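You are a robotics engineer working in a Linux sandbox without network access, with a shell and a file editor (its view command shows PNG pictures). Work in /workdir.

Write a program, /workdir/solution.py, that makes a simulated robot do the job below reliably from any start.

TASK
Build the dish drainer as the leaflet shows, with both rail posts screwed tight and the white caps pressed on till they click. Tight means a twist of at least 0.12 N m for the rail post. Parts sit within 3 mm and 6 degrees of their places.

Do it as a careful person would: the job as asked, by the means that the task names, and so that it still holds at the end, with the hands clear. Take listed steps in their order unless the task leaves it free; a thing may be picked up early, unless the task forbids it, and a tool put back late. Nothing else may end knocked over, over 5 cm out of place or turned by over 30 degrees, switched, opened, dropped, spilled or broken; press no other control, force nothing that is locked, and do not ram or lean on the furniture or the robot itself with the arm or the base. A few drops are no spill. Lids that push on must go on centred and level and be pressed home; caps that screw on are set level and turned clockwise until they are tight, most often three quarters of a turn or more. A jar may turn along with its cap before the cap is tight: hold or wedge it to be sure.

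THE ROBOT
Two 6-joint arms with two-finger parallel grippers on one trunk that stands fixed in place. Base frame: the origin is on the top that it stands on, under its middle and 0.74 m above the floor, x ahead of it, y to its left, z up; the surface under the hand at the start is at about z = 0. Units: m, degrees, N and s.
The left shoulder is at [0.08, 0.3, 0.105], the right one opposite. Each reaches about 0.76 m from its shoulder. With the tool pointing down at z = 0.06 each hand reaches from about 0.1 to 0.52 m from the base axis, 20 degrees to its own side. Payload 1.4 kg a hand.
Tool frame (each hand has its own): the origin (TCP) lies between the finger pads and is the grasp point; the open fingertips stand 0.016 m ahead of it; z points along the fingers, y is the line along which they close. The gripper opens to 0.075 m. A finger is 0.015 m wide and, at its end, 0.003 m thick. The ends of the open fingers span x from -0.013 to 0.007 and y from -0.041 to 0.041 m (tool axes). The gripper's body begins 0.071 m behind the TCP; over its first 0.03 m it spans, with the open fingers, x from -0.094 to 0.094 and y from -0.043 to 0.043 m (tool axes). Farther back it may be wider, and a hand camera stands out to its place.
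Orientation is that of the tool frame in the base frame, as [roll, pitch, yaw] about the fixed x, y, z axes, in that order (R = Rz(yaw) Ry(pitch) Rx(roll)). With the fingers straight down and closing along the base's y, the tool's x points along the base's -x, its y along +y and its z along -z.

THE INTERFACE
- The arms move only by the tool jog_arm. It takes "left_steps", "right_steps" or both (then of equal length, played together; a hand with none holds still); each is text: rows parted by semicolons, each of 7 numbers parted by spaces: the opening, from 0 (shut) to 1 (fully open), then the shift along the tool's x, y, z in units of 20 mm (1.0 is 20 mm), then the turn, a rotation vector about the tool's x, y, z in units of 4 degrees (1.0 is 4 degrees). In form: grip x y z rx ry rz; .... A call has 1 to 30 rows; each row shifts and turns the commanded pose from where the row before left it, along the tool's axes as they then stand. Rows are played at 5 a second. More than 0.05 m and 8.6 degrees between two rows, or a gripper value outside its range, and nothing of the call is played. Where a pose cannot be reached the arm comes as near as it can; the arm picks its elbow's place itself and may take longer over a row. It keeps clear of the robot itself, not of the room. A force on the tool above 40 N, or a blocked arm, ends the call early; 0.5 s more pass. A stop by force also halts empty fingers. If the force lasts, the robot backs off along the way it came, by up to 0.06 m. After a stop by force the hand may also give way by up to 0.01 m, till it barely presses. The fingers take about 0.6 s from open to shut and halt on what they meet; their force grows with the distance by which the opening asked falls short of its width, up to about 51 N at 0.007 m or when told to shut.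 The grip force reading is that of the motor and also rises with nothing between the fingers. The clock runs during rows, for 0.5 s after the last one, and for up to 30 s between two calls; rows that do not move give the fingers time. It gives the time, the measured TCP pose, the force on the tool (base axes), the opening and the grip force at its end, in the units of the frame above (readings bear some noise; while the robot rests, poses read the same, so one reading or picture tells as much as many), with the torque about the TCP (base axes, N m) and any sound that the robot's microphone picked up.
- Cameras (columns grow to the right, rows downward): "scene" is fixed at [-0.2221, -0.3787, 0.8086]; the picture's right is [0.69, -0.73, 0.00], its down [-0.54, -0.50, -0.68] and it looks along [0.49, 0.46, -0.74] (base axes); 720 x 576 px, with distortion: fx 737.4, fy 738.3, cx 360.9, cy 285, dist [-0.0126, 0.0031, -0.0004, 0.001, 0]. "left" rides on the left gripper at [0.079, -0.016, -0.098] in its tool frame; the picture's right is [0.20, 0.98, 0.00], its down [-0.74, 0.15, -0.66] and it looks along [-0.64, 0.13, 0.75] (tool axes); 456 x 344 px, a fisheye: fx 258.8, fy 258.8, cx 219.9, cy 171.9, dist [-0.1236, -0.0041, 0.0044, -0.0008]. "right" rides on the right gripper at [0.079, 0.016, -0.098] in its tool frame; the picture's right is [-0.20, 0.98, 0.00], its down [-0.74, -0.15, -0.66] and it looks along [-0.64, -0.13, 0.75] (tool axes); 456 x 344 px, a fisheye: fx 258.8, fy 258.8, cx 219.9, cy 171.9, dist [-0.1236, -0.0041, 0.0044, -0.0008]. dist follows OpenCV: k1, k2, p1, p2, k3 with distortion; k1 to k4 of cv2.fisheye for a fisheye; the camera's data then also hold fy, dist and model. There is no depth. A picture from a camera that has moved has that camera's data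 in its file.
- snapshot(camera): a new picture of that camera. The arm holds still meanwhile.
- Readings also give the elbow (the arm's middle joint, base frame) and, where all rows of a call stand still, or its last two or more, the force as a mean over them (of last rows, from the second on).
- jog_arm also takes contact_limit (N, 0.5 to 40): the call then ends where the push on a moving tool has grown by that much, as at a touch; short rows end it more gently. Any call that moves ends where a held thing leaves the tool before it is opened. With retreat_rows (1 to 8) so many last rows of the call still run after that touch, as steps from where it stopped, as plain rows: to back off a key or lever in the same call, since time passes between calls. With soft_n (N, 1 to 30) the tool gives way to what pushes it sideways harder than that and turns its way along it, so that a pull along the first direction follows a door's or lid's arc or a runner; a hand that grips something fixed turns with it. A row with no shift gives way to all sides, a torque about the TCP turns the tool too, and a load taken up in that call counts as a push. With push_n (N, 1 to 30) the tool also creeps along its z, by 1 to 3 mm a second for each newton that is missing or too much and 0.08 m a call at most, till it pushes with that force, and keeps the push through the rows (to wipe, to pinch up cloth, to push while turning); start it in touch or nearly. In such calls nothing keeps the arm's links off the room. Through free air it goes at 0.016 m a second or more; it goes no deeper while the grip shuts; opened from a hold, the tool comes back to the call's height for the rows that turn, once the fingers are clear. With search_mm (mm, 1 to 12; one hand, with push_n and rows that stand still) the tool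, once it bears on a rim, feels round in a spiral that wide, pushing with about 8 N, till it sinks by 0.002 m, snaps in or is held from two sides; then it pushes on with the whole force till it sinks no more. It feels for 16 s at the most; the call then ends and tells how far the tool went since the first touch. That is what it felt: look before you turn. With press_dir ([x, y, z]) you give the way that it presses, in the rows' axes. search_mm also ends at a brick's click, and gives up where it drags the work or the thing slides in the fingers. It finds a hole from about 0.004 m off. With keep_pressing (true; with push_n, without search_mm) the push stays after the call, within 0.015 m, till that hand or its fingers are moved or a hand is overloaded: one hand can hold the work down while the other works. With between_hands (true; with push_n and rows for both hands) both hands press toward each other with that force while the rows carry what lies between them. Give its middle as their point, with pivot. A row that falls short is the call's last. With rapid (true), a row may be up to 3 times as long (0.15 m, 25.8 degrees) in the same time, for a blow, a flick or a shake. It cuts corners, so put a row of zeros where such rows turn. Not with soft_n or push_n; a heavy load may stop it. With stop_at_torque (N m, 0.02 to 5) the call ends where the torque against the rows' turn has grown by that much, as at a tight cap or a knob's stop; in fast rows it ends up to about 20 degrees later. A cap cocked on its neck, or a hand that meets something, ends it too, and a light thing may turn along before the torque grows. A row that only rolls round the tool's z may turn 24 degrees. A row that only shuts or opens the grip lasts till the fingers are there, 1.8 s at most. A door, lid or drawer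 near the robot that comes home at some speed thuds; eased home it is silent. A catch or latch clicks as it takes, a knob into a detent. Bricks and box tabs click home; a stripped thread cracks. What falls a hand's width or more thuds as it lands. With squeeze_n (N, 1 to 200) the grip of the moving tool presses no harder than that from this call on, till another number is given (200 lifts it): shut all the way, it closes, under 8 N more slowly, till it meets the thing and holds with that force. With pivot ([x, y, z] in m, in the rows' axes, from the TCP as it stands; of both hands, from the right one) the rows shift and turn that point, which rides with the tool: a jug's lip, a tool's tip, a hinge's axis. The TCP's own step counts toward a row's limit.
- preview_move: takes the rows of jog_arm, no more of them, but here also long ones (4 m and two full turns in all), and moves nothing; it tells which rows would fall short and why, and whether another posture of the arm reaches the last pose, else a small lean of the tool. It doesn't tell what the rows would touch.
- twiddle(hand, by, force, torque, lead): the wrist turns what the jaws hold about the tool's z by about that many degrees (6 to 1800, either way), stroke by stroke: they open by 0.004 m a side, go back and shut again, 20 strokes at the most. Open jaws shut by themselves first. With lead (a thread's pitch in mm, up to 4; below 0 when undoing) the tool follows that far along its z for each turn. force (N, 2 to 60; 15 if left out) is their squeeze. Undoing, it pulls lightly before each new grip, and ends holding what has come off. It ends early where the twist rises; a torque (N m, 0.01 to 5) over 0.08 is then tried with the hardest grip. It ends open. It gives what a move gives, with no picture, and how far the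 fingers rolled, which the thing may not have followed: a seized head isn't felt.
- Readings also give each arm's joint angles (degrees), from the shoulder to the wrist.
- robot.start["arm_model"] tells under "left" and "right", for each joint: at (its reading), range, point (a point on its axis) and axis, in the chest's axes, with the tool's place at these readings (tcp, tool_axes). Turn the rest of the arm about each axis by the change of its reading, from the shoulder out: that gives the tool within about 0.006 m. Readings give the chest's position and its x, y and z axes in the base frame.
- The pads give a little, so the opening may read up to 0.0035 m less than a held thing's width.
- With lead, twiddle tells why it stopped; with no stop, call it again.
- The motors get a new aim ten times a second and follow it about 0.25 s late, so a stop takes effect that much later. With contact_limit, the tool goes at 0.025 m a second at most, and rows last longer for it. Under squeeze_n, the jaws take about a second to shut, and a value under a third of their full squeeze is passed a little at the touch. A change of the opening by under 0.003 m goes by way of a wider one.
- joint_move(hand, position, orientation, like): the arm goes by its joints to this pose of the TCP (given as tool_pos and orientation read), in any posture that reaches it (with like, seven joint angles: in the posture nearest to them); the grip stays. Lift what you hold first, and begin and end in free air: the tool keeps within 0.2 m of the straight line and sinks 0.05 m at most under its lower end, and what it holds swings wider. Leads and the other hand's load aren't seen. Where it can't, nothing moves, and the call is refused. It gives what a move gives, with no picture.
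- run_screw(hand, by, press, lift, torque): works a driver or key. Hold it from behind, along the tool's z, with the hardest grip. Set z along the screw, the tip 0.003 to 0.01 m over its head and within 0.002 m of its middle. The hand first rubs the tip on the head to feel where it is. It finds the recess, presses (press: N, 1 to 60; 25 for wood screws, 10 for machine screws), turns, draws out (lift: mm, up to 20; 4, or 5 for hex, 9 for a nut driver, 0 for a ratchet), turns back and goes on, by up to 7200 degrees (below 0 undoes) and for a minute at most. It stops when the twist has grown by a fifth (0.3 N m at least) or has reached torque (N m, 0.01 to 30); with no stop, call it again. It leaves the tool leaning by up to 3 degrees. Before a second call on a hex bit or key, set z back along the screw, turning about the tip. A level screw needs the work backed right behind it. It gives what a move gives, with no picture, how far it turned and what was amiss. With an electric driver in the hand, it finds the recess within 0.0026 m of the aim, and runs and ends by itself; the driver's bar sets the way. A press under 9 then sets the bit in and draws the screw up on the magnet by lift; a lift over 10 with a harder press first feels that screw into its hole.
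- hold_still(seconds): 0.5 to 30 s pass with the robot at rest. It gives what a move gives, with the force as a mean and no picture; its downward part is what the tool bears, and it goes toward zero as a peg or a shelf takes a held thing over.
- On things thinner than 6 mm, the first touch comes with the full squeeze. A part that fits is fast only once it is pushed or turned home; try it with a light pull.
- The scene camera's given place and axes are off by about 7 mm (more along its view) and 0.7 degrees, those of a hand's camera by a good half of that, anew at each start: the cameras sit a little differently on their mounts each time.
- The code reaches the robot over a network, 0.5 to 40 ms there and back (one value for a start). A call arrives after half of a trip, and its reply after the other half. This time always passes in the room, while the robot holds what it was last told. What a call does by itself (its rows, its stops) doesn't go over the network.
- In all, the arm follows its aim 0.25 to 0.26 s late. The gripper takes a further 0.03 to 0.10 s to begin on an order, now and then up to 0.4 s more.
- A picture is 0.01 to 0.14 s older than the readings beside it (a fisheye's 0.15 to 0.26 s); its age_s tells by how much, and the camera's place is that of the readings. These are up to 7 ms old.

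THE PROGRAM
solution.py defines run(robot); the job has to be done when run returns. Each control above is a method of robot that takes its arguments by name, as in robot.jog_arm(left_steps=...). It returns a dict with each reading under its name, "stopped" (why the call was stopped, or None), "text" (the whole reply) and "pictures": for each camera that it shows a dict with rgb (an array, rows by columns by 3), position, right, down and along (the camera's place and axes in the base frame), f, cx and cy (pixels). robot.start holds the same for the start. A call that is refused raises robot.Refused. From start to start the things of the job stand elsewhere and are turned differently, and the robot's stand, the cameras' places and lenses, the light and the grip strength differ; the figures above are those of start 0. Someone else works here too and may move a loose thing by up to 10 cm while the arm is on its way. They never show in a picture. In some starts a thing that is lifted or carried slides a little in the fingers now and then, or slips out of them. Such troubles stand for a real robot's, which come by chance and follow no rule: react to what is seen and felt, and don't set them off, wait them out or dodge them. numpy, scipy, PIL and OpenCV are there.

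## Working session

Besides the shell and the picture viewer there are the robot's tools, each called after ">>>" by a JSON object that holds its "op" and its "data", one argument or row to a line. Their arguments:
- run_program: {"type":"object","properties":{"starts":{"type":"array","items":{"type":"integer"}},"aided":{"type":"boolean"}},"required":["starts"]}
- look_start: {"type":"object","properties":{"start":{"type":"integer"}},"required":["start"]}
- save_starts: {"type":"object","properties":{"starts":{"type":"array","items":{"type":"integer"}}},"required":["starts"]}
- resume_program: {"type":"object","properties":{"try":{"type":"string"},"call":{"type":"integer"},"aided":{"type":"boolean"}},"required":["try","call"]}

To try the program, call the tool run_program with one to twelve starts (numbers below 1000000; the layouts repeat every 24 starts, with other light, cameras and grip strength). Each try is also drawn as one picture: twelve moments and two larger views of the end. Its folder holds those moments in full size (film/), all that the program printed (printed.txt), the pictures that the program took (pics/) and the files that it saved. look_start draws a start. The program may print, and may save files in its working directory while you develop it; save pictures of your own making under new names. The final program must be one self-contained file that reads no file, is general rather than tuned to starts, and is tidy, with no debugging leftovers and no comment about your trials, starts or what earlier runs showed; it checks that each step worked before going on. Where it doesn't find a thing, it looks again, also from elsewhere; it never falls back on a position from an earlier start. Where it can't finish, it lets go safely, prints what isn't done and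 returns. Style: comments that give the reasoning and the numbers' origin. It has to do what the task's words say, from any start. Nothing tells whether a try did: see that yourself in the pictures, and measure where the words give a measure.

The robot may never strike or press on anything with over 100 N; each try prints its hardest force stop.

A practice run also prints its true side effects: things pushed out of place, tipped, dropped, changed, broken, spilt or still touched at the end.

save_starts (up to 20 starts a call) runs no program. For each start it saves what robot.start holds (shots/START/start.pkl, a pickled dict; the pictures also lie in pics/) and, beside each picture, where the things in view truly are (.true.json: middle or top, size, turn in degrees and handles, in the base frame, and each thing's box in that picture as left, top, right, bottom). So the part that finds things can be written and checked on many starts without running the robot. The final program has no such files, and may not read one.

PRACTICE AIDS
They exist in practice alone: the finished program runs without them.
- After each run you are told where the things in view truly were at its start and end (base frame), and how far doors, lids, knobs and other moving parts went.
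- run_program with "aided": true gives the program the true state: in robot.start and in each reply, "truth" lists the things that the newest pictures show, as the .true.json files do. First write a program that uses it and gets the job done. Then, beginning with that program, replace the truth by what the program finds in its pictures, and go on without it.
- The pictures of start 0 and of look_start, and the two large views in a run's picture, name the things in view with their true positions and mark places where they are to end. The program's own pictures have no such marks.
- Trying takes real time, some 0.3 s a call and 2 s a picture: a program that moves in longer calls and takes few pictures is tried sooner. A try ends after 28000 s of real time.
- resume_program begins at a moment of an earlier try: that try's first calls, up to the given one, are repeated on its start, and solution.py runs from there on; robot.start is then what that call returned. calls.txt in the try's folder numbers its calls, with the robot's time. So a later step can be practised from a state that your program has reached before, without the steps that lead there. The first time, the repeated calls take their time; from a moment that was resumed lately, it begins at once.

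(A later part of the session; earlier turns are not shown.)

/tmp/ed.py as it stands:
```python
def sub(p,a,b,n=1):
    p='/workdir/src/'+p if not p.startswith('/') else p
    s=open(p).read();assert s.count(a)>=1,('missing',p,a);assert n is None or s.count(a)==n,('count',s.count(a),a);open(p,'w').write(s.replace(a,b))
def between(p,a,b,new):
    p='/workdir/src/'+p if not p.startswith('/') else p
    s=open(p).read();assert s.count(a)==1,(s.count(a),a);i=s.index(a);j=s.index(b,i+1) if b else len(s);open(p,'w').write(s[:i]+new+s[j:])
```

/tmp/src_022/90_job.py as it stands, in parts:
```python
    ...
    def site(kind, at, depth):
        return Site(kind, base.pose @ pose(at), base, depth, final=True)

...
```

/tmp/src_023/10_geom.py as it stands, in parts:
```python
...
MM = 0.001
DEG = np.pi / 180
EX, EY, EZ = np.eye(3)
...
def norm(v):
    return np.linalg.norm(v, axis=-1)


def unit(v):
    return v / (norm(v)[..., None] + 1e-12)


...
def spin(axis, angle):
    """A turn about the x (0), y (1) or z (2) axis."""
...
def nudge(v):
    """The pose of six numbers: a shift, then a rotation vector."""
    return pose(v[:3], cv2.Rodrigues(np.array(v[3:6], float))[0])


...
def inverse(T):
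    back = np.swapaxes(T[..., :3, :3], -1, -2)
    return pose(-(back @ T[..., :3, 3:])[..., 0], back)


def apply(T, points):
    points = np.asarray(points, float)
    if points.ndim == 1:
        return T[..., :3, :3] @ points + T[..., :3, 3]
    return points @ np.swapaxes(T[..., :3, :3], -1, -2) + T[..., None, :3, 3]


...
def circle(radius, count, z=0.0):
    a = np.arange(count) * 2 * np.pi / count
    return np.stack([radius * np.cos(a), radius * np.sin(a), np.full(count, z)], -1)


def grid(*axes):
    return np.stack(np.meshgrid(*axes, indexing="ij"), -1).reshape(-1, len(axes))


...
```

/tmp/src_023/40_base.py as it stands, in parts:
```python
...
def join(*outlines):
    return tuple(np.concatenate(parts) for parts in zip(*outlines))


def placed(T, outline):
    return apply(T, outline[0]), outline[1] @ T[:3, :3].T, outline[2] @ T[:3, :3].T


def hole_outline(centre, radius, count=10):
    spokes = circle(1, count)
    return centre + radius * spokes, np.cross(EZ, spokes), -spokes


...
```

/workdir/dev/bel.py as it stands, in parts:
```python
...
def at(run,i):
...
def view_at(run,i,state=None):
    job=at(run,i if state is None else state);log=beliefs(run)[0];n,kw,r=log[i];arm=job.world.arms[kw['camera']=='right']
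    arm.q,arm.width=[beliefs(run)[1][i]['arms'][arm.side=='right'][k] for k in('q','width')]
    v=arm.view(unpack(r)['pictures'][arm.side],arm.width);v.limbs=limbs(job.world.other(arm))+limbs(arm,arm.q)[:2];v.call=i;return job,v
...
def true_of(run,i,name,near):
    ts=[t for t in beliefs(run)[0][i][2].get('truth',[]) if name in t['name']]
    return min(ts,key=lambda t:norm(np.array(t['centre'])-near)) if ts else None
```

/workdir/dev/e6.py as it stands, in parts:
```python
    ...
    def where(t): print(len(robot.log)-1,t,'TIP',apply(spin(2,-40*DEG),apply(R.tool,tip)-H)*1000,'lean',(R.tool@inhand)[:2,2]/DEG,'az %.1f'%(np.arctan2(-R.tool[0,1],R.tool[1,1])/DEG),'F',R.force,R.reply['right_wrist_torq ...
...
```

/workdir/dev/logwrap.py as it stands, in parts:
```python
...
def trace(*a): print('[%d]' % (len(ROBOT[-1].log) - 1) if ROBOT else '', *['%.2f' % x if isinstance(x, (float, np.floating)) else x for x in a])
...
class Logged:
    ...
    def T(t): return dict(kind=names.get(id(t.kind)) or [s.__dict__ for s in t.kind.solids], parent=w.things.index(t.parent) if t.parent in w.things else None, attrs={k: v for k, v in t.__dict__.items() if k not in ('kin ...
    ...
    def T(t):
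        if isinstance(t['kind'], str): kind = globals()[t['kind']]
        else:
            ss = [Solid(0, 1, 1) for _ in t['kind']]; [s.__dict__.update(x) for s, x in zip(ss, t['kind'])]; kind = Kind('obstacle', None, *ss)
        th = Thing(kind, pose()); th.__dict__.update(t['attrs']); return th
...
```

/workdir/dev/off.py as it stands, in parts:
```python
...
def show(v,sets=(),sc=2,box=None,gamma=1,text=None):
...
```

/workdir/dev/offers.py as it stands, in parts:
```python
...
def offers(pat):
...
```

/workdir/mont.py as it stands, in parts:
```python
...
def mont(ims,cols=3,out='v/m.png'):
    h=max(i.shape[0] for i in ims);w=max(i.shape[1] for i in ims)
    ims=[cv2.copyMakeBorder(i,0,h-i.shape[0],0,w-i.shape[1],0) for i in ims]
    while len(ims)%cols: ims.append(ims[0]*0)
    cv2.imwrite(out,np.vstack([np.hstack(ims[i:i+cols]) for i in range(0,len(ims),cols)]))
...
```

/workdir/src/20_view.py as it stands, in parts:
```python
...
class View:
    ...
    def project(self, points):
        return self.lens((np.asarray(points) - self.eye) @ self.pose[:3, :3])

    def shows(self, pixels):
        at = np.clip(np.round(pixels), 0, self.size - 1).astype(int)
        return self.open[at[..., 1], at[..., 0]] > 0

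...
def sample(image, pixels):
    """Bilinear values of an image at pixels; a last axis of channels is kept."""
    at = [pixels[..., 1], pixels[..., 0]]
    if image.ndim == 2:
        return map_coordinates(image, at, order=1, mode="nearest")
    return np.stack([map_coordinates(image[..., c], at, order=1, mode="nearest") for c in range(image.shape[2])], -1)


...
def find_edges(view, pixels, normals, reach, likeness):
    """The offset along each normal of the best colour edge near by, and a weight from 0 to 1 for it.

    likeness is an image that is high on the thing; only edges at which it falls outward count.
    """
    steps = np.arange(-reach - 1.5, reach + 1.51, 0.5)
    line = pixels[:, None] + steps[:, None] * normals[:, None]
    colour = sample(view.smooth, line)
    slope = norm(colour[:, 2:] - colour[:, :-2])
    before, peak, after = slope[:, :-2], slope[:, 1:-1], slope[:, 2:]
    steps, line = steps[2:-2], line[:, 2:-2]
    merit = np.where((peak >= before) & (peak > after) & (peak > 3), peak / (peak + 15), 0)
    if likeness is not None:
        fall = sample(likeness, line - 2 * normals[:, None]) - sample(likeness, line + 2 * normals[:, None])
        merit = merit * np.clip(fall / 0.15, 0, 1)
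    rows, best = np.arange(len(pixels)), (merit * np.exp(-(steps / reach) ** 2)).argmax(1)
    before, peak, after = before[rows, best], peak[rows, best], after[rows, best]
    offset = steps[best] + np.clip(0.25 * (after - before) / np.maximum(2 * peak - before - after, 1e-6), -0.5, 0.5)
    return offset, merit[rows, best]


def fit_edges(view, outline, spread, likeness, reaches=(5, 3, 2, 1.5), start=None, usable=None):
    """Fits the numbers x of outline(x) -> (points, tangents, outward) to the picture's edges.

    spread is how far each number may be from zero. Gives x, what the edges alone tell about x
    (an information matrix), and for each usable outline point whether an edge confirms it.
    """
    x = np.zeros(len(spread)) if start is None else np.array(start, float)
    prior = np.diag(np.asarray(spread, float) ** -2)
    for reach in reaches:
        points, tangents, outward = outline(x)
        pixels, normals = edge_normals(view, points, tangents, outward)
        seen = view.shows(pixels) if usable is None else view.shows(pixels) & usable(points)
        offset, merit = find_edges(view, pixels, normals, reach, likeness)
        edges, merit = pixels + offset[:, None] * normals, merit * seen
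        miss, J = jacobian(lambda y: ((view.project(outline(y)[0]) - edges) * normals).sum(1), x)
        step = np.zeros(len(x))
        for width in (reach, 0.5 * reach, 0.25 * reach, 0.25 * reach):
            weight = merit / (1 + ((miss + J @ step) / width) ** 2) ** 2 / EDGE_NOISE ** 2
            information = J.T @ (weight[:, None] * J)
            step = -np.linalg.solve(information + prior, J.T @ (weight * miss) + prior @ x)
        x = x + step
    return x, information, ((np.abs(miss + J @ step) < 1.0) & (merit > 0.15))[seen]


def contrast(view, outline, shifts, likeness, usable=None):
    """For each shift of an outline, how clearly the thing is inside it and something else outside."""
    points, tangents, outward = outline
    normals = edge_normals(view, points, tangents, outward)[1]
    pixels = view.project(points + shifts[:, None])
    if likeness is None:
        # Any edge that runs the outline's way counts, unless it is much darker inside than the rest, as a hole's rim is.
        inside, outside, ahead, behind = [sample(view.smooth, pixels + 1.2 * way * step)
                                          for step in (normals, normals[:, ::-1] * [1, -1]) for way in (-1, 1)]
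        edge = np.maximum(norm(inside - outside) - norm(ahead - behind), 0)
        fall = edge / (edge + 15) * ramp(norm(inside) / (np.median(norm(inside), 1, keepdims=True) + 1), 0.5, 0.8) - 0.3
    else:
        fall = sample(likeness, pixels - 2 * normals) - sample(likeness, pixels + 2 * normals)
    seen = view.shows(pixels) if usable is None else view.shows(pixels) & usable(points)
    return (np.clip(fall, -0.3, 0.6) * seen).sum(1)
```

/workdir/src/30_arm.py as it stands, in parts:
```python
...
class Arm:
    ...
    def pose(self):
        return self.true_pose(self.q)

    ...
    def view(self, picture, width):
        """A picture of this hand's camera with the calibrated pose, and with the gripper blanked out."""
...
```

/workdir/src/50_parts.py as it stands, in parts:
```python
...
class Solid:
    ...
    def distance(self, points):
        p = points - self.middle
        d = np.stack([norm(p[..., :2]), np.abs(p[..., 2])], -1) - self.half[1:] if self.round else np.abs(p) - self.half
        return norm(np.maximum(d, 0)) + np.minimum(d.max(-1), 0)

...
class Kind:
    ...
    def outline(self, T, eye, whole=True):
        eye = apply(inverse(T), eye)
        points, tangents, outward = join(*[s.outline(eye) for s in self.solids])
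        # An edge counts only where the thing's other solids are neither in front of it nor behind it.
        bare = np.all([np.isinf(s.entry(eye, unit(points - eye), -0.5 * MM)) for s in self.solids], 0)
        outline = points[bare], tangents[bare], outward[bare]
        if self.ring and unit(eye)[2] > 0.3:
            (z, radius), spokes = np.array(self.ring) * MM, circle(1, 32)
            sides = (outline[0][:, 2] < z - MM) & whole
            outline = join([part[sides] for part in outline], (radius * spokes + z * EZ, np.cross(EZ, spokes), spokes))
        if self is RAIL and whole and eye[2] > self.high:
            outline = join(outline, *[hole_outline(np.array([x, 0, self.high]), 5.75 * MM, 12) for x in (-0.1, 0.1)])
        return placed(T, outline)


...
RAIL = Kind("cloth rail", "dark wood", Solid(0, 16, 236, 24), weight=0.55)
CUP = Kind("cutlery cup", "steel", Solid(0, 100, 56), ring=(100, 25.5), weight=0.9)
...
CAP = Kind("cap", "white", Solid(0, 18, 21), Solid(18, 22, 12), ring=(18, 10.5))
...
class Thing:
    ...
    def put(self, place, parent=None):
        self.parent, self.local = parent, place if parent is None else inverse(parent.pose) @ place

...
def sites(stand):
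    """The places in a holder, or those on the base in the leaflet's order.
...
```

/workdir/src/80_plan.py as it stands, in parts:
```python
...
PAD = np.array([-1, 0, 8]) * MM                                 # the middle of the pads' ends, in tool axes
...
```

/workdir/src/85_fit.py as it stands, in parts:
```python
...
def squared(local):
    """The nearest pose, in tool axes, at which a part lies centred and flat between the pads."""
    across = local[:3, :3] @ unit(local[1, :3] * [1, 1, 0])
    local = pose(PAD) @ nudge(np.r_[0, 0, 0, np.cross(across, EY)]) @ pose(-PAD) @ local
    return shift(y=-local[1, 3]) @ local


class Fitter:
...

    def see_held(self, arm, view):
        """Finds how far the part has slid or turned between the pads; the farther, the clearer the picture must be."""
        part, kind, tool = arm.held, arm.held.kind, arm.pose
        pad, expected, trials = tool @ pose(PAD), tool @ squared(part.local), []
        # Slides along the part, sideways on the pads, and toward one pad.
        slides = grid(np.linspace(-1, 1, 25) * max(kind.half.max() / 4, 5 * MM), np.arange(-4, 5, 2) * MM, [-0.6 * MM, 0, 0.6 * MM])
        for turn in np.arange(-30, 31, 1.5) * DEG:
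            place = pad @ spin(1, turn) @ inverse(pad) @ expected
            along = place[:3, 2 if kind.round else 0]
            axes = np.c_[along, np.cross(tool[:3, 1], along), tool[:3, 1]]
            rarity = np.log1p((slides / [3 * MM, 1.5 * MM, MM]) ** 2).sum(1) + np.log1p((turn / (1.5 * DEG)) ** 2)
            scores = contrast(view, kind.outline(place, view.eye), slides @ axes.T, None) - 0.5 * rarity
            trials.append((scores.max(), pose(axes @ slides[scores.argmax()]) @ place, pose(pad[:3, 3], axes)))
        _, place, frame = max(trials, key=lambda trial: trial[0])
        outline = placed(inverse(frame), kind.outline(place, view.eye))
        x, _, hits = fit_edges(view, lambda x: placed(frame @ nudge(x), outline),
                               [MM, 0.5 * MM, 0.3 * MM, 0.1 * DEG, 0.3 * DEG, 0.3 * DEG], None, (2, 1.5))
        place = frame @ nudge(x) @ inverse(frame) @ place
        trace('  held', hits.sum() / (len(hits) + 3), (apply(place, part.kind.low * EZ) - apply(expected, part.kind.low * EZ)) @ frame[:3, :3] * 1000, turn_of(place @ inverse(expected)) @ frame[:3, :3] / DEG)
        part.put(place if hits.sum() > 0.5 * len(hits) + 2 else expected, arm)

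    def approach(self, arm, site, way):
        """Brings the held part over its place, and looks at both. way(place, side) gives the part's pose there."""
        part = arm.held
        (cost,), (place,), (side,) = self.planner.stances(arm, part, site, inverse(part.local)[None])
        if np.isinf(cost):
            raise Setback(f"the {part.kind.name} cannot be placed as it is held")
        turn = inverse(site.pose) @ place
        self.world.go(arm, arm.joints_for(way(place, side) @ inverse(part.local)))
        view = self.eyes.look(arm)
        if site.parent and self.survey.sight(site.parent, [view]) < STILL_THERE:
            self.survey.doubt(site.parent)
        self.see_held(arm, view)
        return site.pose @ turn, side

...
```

View /workdir/v/m.png

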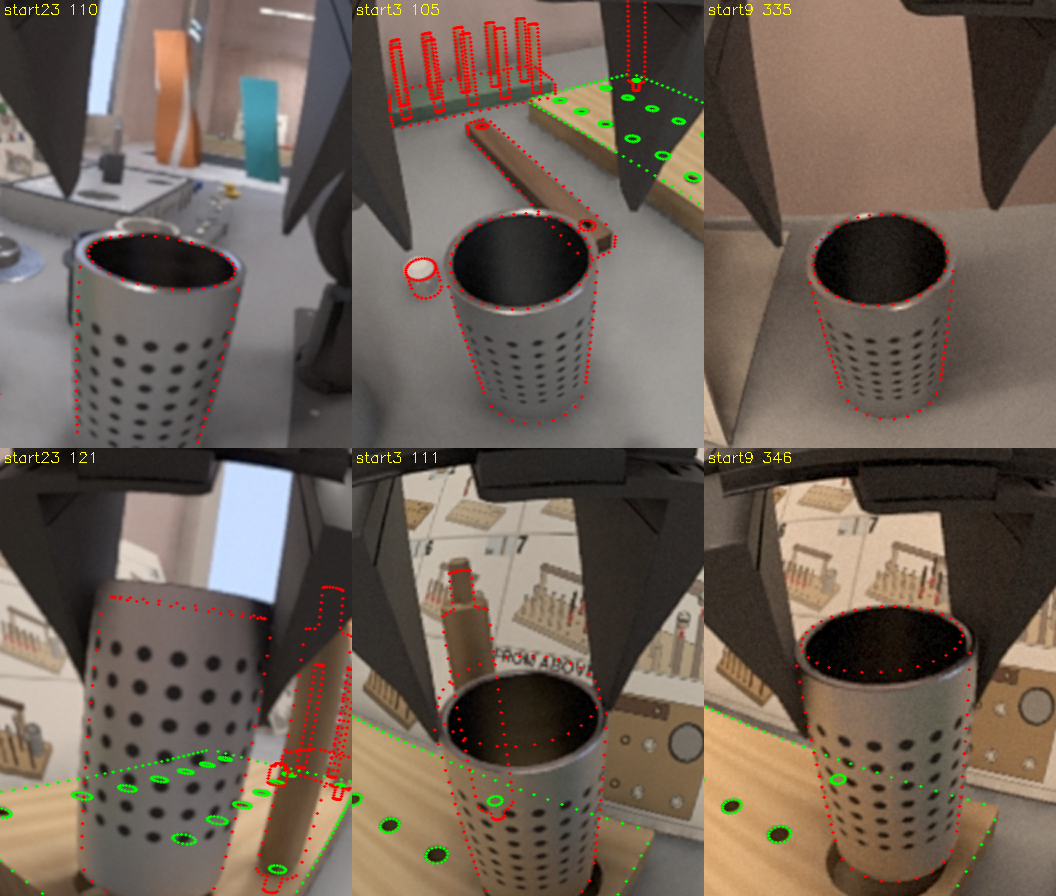

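```bash
cd /workdir && cp -r src /tmp/src_024 && cat dev/ed.py && cat > /tmp/e.py <<'E'
exec(open('/workdir/dev/ed.py').read())
between('85_fit','    def see_held','    def approach','''    def see_held(self, arm, view):
        """Finds how far the part has slid or turned between the pads; the farther, the clearer the picture must be.

        The camera sits to one side of the jaws, so the knowledge that they centre the part also tells its distance.
        """
        part, kind, tool = arm.held, arm.held.kind, arm.pose
        expected, trials = tool @ squared(part.local), []
        along = expected[:3, 2 if kind.round else 0]
        frame = pose(apply(tool, PAD), np.c_[along, np.cross(tool[:3, 1], along), tool[:3, 1]])

        def moved(x):
            return frame @ nudge(x) @ inverse(frame)

        # Shifts along the part, sideways on the pads and toward one pad, then turns about these. A cap has no lever to turn it.
        spread = np.array([3 * MM, 2 * MM, LAT * MM, 0.1 * DEG, 0.2 * DEG, (0.3 if kind is CAP else 1.5) * DEG])
        slides = grid(np.linspace(-1, 1, 41) * min(kind.half.max() / 2, 25 * MM), np.arange(-8, 9, 2) * MM, [0])
        for turn in [0] if kind is CAP else np.arange(-36, 37, 1.5) * DEG:
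            shifts = apply(spin(2, turn), slides)
            rarity = np.log1p((slides / spread[:3]) ** 2).sum(1) + np.log1p((turn / spread[5]) ** 2)
            outline = kind.outline(moved([0, 0, 0, 0, 0, turn]) @ expected, view.eye)
            scores = contrast(view, outline, shifts @ frame[:3, :3].T, None) - 0.5 * rarity
            trials.append((scores.max(), np.r_[shifts[scores.argmax()], 0, 0, turn]))
        start = max(trials, key=lambda trial: trial[0])[1]
        outline = placed(inverse(moved(start)), kind.outline(moved(start) @ expected, view.eye))
        x, _, hits = fit_edges(view, lambda x: placed(moved(x), outline), np.hypot(spread, start), None, (2, 1.5), start)
        trace('  held', hits.sum() / (len(hits) + 3), (apply(moved(x) @ expected, part.kind.low * EZ) - apply(expected, part.kind.low * EZ)) @ frame[:3, :3] * 1000, x[3:] / DEG)
        part.put(moved(x) @ expected if hits.sum() > 0.4 * len(hits) + 2 else expected, arm)

''')
sub('50_parts','''            (z, radius), spokes = np.array(self.ring) * MM, circle(1, 32)
            sides = (outline[0][:, 2] < z - MM) & whole
            outline = join([part[sides] for part in outline], (radius * spokes + z * EZ, np.cross(EZ, spokes), spokes))
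''','''            z, radius = np.array(self.ring) * MM
            points, tangents, inward = hole_outline(z * EZ, radius, 32)
            sides = (outline[0][:, 2] < z - MM) & whole
            outline = join([part[sides] for part in outline], (points, tangents, inward if self is CUP else -inward))
''')
E
python3 /tmp/e.py; cat > dev/heldtest.py <<'E'
exec(open('/workdir/dev/off.py').read());exec(open('/workdir/dev/bel.py').read())
exec(open('/workdir/dev/offers.py').read().split("if __name__")[0])
LAT=.15;T=[];trace=lambda *a:T.append(a)
def heldcases(pat,kinds,first=True):
    for o in offers(pat):
        if (o['n'] and first) or not any(k in o['kind'] for k in kinds): continue
        run,i=o['run'],o['call'];b=at(run,i-1);before=[a.held.local for a in b.world.arms if a.held][0]
        job,v=view_at(run,i);p=v.arm.held;base=job.survey.base;tb=true_of(run,i,'base',base.middle);tp=true_of(run,i,p.kind.name,p.middle)
        ray=unit((p.middle-v.eye)*[1,1,0]);F=np.array([ray,np.cross(EZ,ray),EZ])
        err=lambda:np.r_[F@((np.array(tp['centre'])-tb['centre'])-(p.middle-base.middle))*1000,tp['tilt']-np.arccos(p.pose[2,2])/DEG] if tb and tp else np.full(4,np.nan)
        yield o,job,v,p,before,err
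E
cat > /tmp/a.py <<'E'
exec(open('/workdir/dev/heldtest.py').read())
D=[];ims=[]
for o,job,v,p,before,err in heldcases('024_*',('peg','cup')):
    row=[err()]
    for LAT in (.05,.1,.2):
        p.local=before;job.fitter.see_held(v.arm,v);row.append(err())
    if 'cup' in o['kind']: print(o['run'],*row[::2],T[-2][1:]);ims.append(show(v,[v.project(p.kind.outline(p.pose,v.eye)[0])],1.2,(110,30,330,310)))
    elif abs(row[0][0])<15: D.append(row)
D=np.array(D);print(D.mean(0),D.std(0),np.sort(np.abs(D[:,:,0]),0)[-6:].T,sep='\n');mont(ims,6)
E
time python3 /tmp/a.py
```

```text
def sub(p,a,b,n=1):
    p='/workdir/src/'+p if not p.startswith('/') else p
    s=open(p).read();assert s.count(a)>=1,('missing',p,a);assert n is None or s.count(a)==n,('count',s.count(a),a);open(p,'w').write(s.replace(a,b))
def between(p,a,b,new):
    p='/workdir/src/'+p if not p.startswith('/') else p
    s=open(p).read();assert s.count(a)==1,(s.count(a),a);i=s.index(a);j=s.index(b,i+1) if b else len(s);open(p,'w').write(s[:i]+new+s[j:])
024_start0 [-2.33 -0.06 -0.23 -1.09] [-2.33 -0.06 -0.23 -1.09] (np.float64(0.7719298245614035), array([ 1.65,  1.22, -0.53]), array([-0.  ,  0.14, -1.32]))
024_start17 [ 1.41 -1.31 -1.23 -1.14] [ 1.41 -1.31 -1.23 -1.14] (np.float64(0.7272727272727273), array([2.85, 1.47, 0.05]), array([-0.  ,  0.03, -1.3 ]))
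024_start22 [ 4.11 -0.9  -2.28  2.5 ] [ 4.11 -0.9  -2.28  2.5 ] (np.float64(0.5660377358490566), array([ 2.73, -0.25, -0.52]), array([-0.  , -0.01, -2.87]))
024_start23 [-6.63  0.66  3.78  0.22] [-6.63  0.66  3.78  0.22] (np.float64(0.4107142857142857), array([ 6.  , -0.19,  0.23]), array([ 0.01, -0.11, -3.  ]))
024_start3 [ 1.59  0.18 -8.41  1.13] [ 1.59  0.18 -8.41  1.13] (np.float64(0.53125), array([-9.49, -4.5 ,  0.66]), array([0.  , 0.07, 1.56]))
024_start9 [-3.51 -0.98 -0.17  3.29] [-3.51 -0.98 -0.17  3.29] (np.float64(0.6140350877192983), array([-0.57, -2.51, -0.1 ]), array([-0.  , -0.05,  3.12]))
[[-1.43  0.08  0.07 -0.2 ]
 [-1.43  0.08  0.07 -0.2 ]
 [-1.43  0.08  0.07 -0.2 ]
 [-1.43  0.08  0.07 -0.2 ]]
[[2.69 1.35 2.32 1.57]
 [2.69 1.35 2.32 1.57]
 [2.69 1.35 2.32 1.57]
 [2.69 1.35 2.32 1.57]]
[[ 5.58  5.84  5.94  7.15  8.52 10.07]
 [ 5.58  5.84  5.94  7.15  8.52 10.07]
 [ 5.58  5.84  5.94  7.15  8.52 10.07]
 [ 5.58  5.84  5.94  7.15  8.52 10.07]]Traceback (most recent call last):
  File "/tmp/e.py", line 2, in <module>
    between('85_fit','    def see_held','    def approach','''    def see_held(self, arm, view):
    ~~~~~~~^^^^^^^^^^^^^^^^^^^^^^^^^^^^^^^^^^^^^^^^^^^^^^^^^^^^^^^^^^^^^^^^^^^^^^^^^^^^^^^^^^^^^
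            """Finds how far the part has slid or turned between the pads; the farther, the clearer the picture must be.
            ^^^^^^^^^^^^^^^^^^^^^^^^^^^^^^^^^^^^^^^^^^^^^^^^^^^^^^^^^^^^^^^^^^^^^^^^^^^^^^^^^^^^^^^^^^^^^^^^^^^^^^^^^^^^
    ...<25 lines>...
    
    
    ''')
    ^^^^
  File "<string>", line 6, in between
FileNotFoundError: [Errno 2] No such file or directory: '/workdir/src/85_fit'

real	1m38.065s
user	1m39.763s
sys	0m0.953s
```

View /workdir/v/m.png

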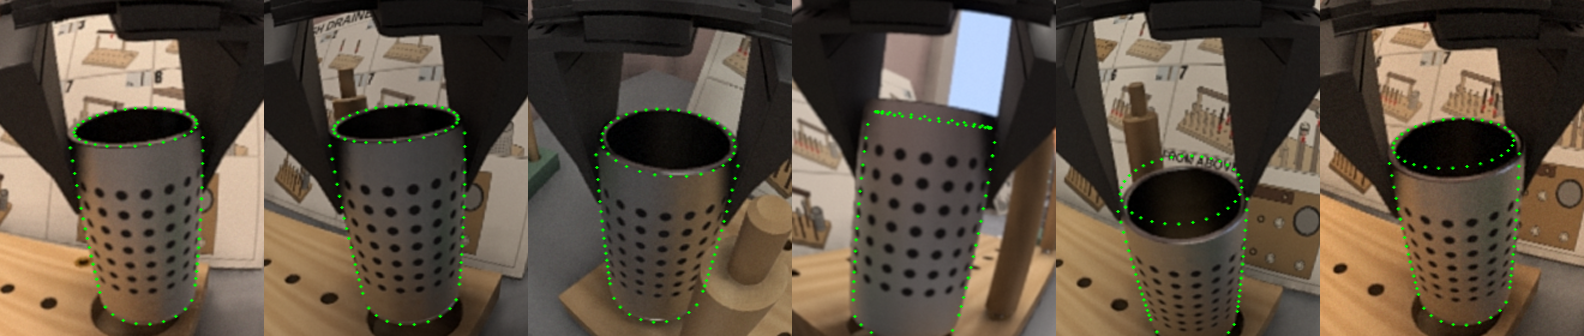

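```bash
cd /workdir && sed -i "s#p='/workdir/src/'+p if not p.startswith('/') else p#p='/workdir/src/'+p.replace('.py','')+'.py' if not p.startswith('/') else p#" dev/ed.py && cat >> /tmp/e.py <<'E'
sub('50_parts','if self.ring and unit(eye)[2] > 0.3:','if self.ring and unit(eye - self.high * EZ)[2] > 0.15:')
E
python3 /tmp/e.py && python3 /tmp/a.py | sed 's/np.float64//; s/array//g'
```

```text
024_start0 [-2.33 -0.06 -0.23 -1.09] [-2.24 -0.68 -0.54  0.22] ((0.7678571428571429), ([ 1.98,  0.07, -0.06]), ([-0.  , -0.03, -0.  ]))
024_start17 [ 1.41 -1.31 -1.23 -1.14] [ 0.78 -1.44 -1.46  0.22] ((0.8181818181818182), ([3.04, 0.86, 0.16]), ([0.  , 0.12, 0.07]))
024_start22 [ 4.11 -0.9  -2.28  2.5 ] [ 1.49 -1.05 -0.65  0.32] ((0.6923076923076923), ([1.31, 0.43, 0.03]), ([ 0.  ,  0.01, -0.69]))
024_start23 [-6.63  0.66  3.78  0.22] [-1.03 -0.1  -0.29 -0.05] ((0.8378378378378378), ([ 4.62, -4.96,  0.19]), ([-0.  ,  0.12, -0.28]))
024_start3 [ 1.59  0.18 -8.41  1.13] [-0.76  0.51 -0.85  0.02] ((0.75), ([-17.16,  -2.33,   0.1 ]), ([-0.  ,  0.07,  0.44]))
024_start9 [-3.51 -0.98 -0.17  3.29] [-0.64 -0.51 -0.79  0.11] ((0.8392857142857143), ([ 0.41, -2.59, -0.11]), ([-0.  , -0.06, -0.05]))
[[-1.43  0.08  0.07 -0.2 ]
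 [-0.87  0.16 -0.41  0.  ]
 [-0.88  0.16 -0.41 -0.01]
 [-1.    0.13 -0.36  0.  ]]
[[2.69 1.35 2.32 1.57]
 [2.07 1.36 2.39 1.38]
 [2.05 1.35 2.34 1.38]
 [2.04 1.34 2.28 1.39]]
[[ 5.58  5.84  5.94  7.15  8.52 10.07]
 [ 3.72  4.1   4.71  4.82  5.38  8.84]
 [ 3.48  4.13  4.72  4.81  5.38  8.55]
 [ 4.21  4.74  4.74  4.92  5.38  7.14]]
```

View /workdir/v/m.png

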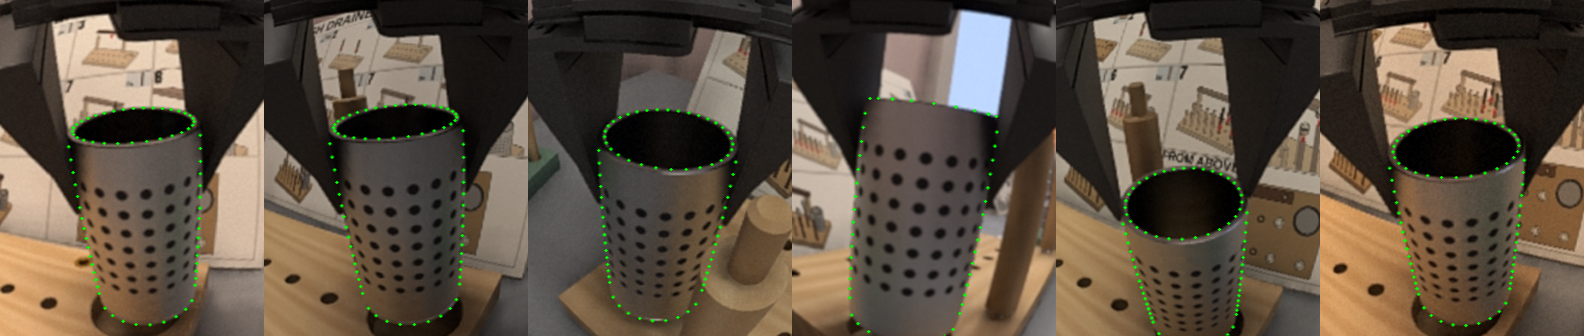

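```bash
cd /workdir && cat > /tmp/a.py <<'E'
exec(open('/workdir/dev/heldtest.py').read())
D=[];ims=[];LAT=.1;f=lambda v:' '.join('%.1f'%x for x in v)
for o,job,v,p,before,err in heldcases('024_*',('peg',)):
    p.local=before;e0=err();job.fitter.see_held(v.arm,v);e=err();D.append(e)
    if abs(e[0])>3.4 or abs(e[2])>3 or abs(e[3])>2.5:
        print(o['run'][9:],o['call'],int(o['pitch']),'before',f(e0),'after',f(e),'|','%.2f'%T[-1][1],f(T[-1][2]),f(T[-1][3]));c=v.project(p.pose[:3,3]);ims.append(show(v,[v.project(p.kind.outline(p.pose,v.eye)[0])],2,(c[0]-40,c[1]-30,c[0]+40,c[1]+150),.8,text=o['call']))
D=np.array(D);print(np.nanmedian(D,0),1.48*np.nanmedian(np.abs(D-np.nanmedian(D,0)),0));mont(ims,10)
E
python3 /tmp/a.py
```

```text
0 628 42 before -5.6 1.8 1.1 1.1 after -2.9 1.5 -1.3 2.6 | 0.69 2.9 -3.3 0.1 0.0 0.1 1.5
0 709 50 before -6.0 2.6 -0.1 2.8 after -1.7 2.1 -2.4 2.9 | 0.76 3.1 -3.9 0.1 0.0 0.0 0.1
17 319 42 before -8.5 0.1 0.6 0.0 after -3.5 -0.5 -1.2 0.3 | 0.89 2.9 -4.8 -0.0 -0.0 -0.0 0.3
17 404 26 before -3.0 -0.6 0.7 0.1 after -3.4 -0.5 -0.2 -0.2 | 0.66 0.8 0.9 -0.0 -0.0 -0.0 -0.4
22 453 42 before 1.0 1.5 -0.0 4.5 after 1.1 1.5 -3.8 3.9 | 0.87 3.8 1.4 0.1 0.0 0.0 -0.6
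23 354 18 before 2.3 -0.1 -1.9 -0.0 after 4.1 -0.4 1.0 -3.0 | 0.89 -3.2 -3.7 -0.0 0.0 -0.0 3.0
23 459 26 before 3.2 -0.5 -0.2 5.2 after 4.8 -0.8 1.8 4.0 | 0.77 -2.3 -2.6 0.1 -0.0 0.0 1.2
23 495 50 before -4.6 2.1 -0.3 5.0 after -2.7 1.8 -2.3 5.1 | 0.75 2.4 -1.6 0.1 -0.0 0.1 0.1
23 527 42 before -5.4 -0.4 1.1 0.5 after -5.4 -0.4 1.1 0.5 | 0.28 1.3 0.4 0.0 -0.0 -0.0 -0.3
23 550 61 before 6.4 6.5 -1.9 -3.4 after 8.6 6.6 -1.3 -1.2 | 0.87 -0.1 -4.7 0.4 -0.0 0.2 2.2
23 590 18 before 1.6 0.1 -0.0 -0.0 after 3.0 -0.2 16.0 0.1 | 0.59 -16.0 1.7 -0.1 0.0 -0.1 -0.1
3 346 2 before 2.9 -0.2 -1.1 0.2 after 4.7 -0.7 5.4 -0.8 | 0.69 -6.8 -1.4 -0.0 0.0 -0.0 1.0
9 506 18 before -3.1 1.0 -0.4 7.0 after -2.4 0.9 -3.7 4.6 | 0.88 3.4 1.9 0.1 0.0 0.1 -2.3
9 717 10 before 0.9 -0.3 -0.1 0.2 after 2.0 -0.5 6.2 -0.8 | 0.82 -6.4 -0.5 -0.1 0.0 -0.0 0.9
9 773 26 before -3.0 -1.7 -0.9 5.0 after -0.8 -1.2 -3.4 2.5 | 0.90 2.9 1.2 -0.3 -0.0 -0.1 -2.5
[-1.24 -0.13 -0.76 -0.33] [1.37 1.11 0.85 0.74]
```

View /workdir/v/m.png

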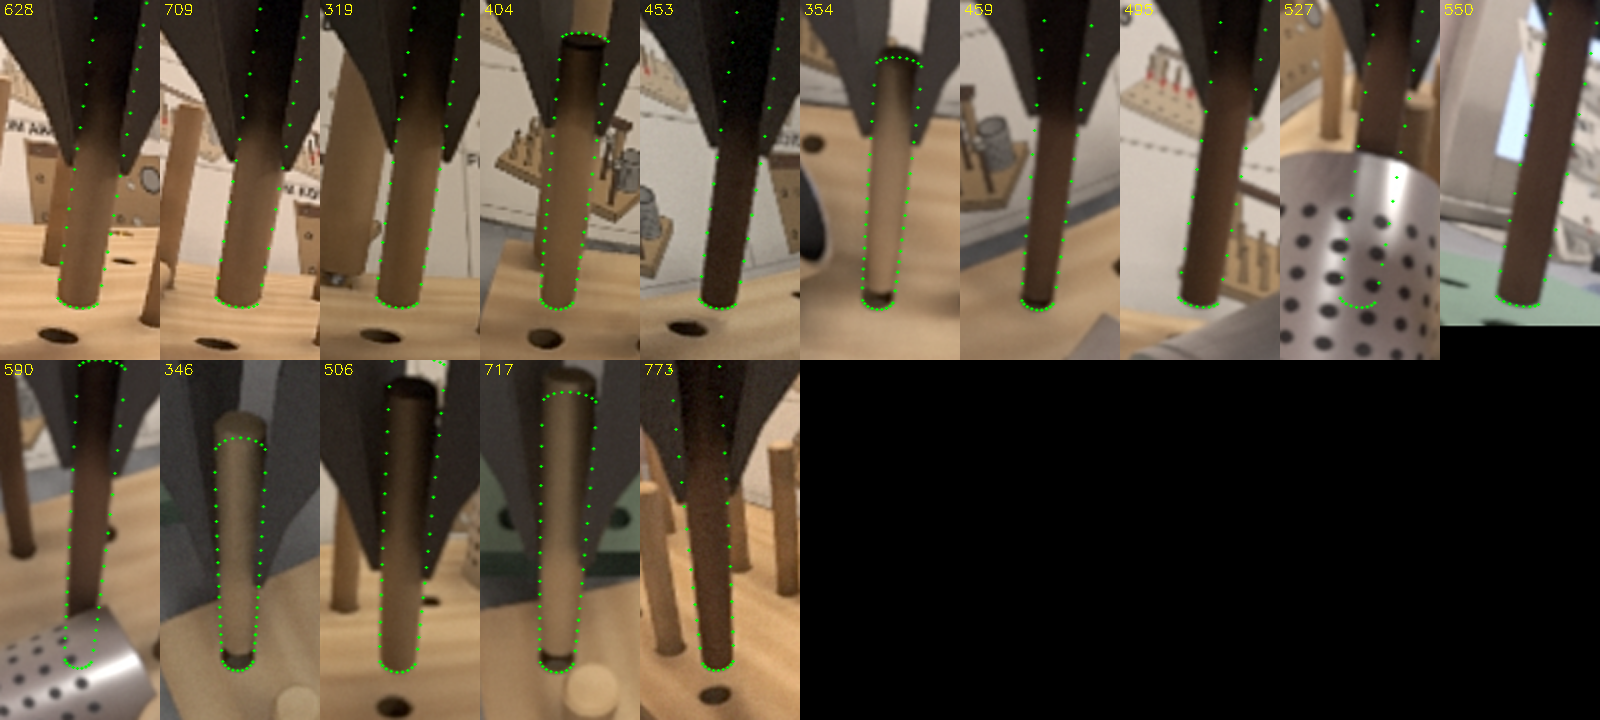

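```bash
cd /workdir && cat > /tmp/e.py <<'E'
exec(open('/workdir/dev/ed.py').read())
sub('85_fit','LAT * MM','0.12 * MM')
between('20_view','''        # Any edge that runs the outline's way counts''','''    else:
        fall = sample(likeness''','''        # Any edge that runs the outline's way counts.
        inside, outside, ahead, behind = [sample(view.smooth, pixels + 1.2 * way * step)
                                          for step in (normals, normals[:, ::-1] * [1, -1]) for way in (-1, 1)]
        edge = np.maximum(norm(inside - outside) - norm(ahead - behind), 0)
        fall = edge / (edge + 15) - 0.3
''')
sub('20_view','''def contrast(view, outline, shifts, likeness, usable=None):''','''def contrast(view, outline, shifts, likeness):''')
sub('20_view','''    seen = view.shows(pixels) if usable is None else view.shows(pixels) & usable(points)
    return (np.clip(fall, -0.3, 0.6) * seen).sum(1)''','''    return np.where(view.shows(pixels), np.clip(fall, -0.3, 0.6), -0.1 * (likeness is None)).sum(1)''')
sub('85_fit','''        self.see_held(arm, view)
''','''        # The dark holes behind the part's end look much like that end, so their rims are blanked out.
        for hole in sites(site.parent) if site.parent else []:
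            if hole.kind not in (CAP, RAIL):
                rim = circle(hole.kind.solids[-1].half[0] + 0.4 * MM, 24, hole.kind.low + hole.depth)
                cv2.polylines(view.open, [np.round(view.project(apply(hole.pose, rim))).astype(np.int32)], True, 0, 2)
        self.see_held(arm, view)
''')
E
python3 /tmp/e.py; cat > /tmp/a.py <<'E'
exec(open('/workdir/dev/heldtest.py').read())
D=[];ims=[];LAT=.1;f=lambda v:' '.join('%.1f'%x for x in v);S=[]
for o,job,view,p,before,err in heldcases('024_*',('peg','post','cap')):
    v=view
    for hole in sites(job.survey.base):
        if hole.kind not in (CAP, RAIL):
            rim = circle(hole.kind.solids[-1].half[0] + 0.4 * MM, 24, hole.kind.low + hole.depth)
            cv2.polylines(view.open, [np.round(view.project(apply(hole.pose, rim))).astype(np.int32)], True, 0, 2)
    p.local=before;e0=err();job.fitter.see_held(v.arm,v);e=err();D.append(e)
    if 'peg' not in o['kind']: S.append((o['kind'][-4:],'%.2f'%T[-1][1],f(T[-1][2][:2]),f(T[-1][3][2:])))
    if abs(e[0])>3.4 or abs(e[2])>3:
        print(o['run'][9:],o['call'],int(o['pitch']),'before',f(e0),'after',f(e),'|','%.2f'%T[-1][1],f(T[-1][2]),f(T[-1][3]))
    if 'cap' in o['kind'] and 'at' in o and len(ims)<8: c=v.project(p.middle);ims.append(show(v,[v.project(p.kind.outline(p.pose,v.eye)[0])],2.5,(*(c-40),*(c+40)),.7,text=o['call']))
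D=np.array(D);print(np.nanmedian(D,0),1.48*np.nanmedian(np.abs(D-np.nanmedian(D,0)),0));mont(ims,8);print(*[' '.join(s) for s in sorted(S)],sep=' | ')
E
python3 /tmp/a.py
```

```text
0 547 34 before -6.6 2.1 1.1 0.8 after -4.8 1.9 -1.0 3.4 | 0.80 2.5 -3.5 0.2 0.0 0.1 2.7
17 319 42 before -8.5 0.1 0.6 0.0 after -3.5 -0.5 -1.2 0.3 | 0.89 2.8 -4.8 -0.0 -0.0 -0.0 0.3
17 404 26 before -3.0 -0.6 0.7 0.1 after -3.6 -0.5 -0.2 -0.1 | 0.66 0.8 1.0 -0.0 -0.0 -0.0 -0.3
22 453 42 before 1.0 1.5 -0.0 4.5 after 1.1 1.5 -3.8 3.9 | 0.87 3.8 1.4 0.1 0.0 0.0 -0.6
23 354 18 before 2.3 -0.1 -1.9 -0.0 after 3.5 -0.3 2.3 -0.2 | 0.88 -4.4 -0.5 0.1 -0.0 0.0 0.2
23 459 26 before 3.2 -0.5 -0.2 5.2 after 3.7 -0.6 -0.4 5.0 | 0.71 0.0 -0.7 0.1 -0.0 0.0 0.2
23 527 42 before -5.4 -0.4 1.1 0.5 after -5.4 -0.4 1.1 0.5 | 0.32 -1.2 -1.1 0.0 -0.0 -0.0 0.5
23 550 61 before 6.4 6.5 -1.9 -3.4 after 8.3 6.6 -1.3 -1.2 | 0.87 -0.1 -4.5 0.4 -0.0 0.2 2.2
23 590 18 before 1.6 0.1 -0.0 -0.0 after 3.1 -0.2 14.4 -0.0 | 0.57 -14.4 1.2 -0.1 0.0 -0.0 -0.0
3 346 2 before 2.9 -0.2 -1.1 0.2 after 4.8 -0.7 5.2 -0.6 | 0.61 -6.6 -1.4 -0.1 0.0 -0.0 0.8
9 506 18 before -3.1 1.0 -0.4 7.0 after -2.4 0.9 -3.8 4.7 | 0.88 3.5 1.8 0.1 0.0 0.1 -2.2
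9 773 26 before -3.0 -1.7 -0.9 5.0 after -1.8 -1.4 -5.1 4.7 | 0.82 4.3 -0.0 -0.2 -0.0 -0.1 -0.3
[-1.39 -0.08 -0.63 -0.36] [1.29 0.96 0.71 0.74]
cap 0.28 1.0 0.3 -0.0 | cap 0.31 1.7 0.1 -0.0 | cap 0.38 3.3 -0.4 -0.0 | cap 0.40 0.4 1.3 0.0 | cap 0.41 4.3 -0.6 -0.0 | cap 0.42 1.1 -0.1 -0.0 | cap 0.42 2.9 -0.0 -0.0 | cap 0.45 2.7 -0.4 -0.0 | cap 0.45 3.0 -0.3 -0.0 | cap 0.50 0.6 2.8 -0.0 | cap 0.50 2.8 -1.0 -0.0 | cap 0.52 1.0 1.0 -0.0 | cap 0.55 3.4 -1.2 -0.0 | cap 0.56 -0.2 2.9 0.0 | cap 0.56 2.1 -0.0 -0.0 | cap 0.60 0.6 -0.4 -0.0 | cap 0.61 2.8 0.2 -0.0 | cap 0.68 -0.3 4.1 0.0 | cap 0.68 0.9 4.0 -0.0 | cap 0.68 1.0 2.4 -0.0 | cap 0.76 -0.8 1.3 0.0 | cap 0.76 0.0 0.1 0.0 | post 0.69 4.4 -2.5 1.5 | post 0.72 2.3 -1.9 0.3 | post 0.73 0.1 0.1 0.1 | post 0.77 1.6 1.9 -2.2 | post 0.78 0.5 4.7 -3.2 | post 0.78 1.4 0.4 -1.3 | post 0.80 2.1 1.5 -1.1 | post 0.81 0.4 1.2 -0.2 | post 0.81 3.2 1.5 -0.4 | post 0.84 -1.5 1.6 -0.4 | post 0.84 1.1 0.8 -0.3 | post 0.86 2.8 1.2 -1.1 | post 0.89 0.1 -0.0 -0.6 | post 0.90 2.1 2.0 -0.8 | post 0.91 1.5 1.8 -0.7
```

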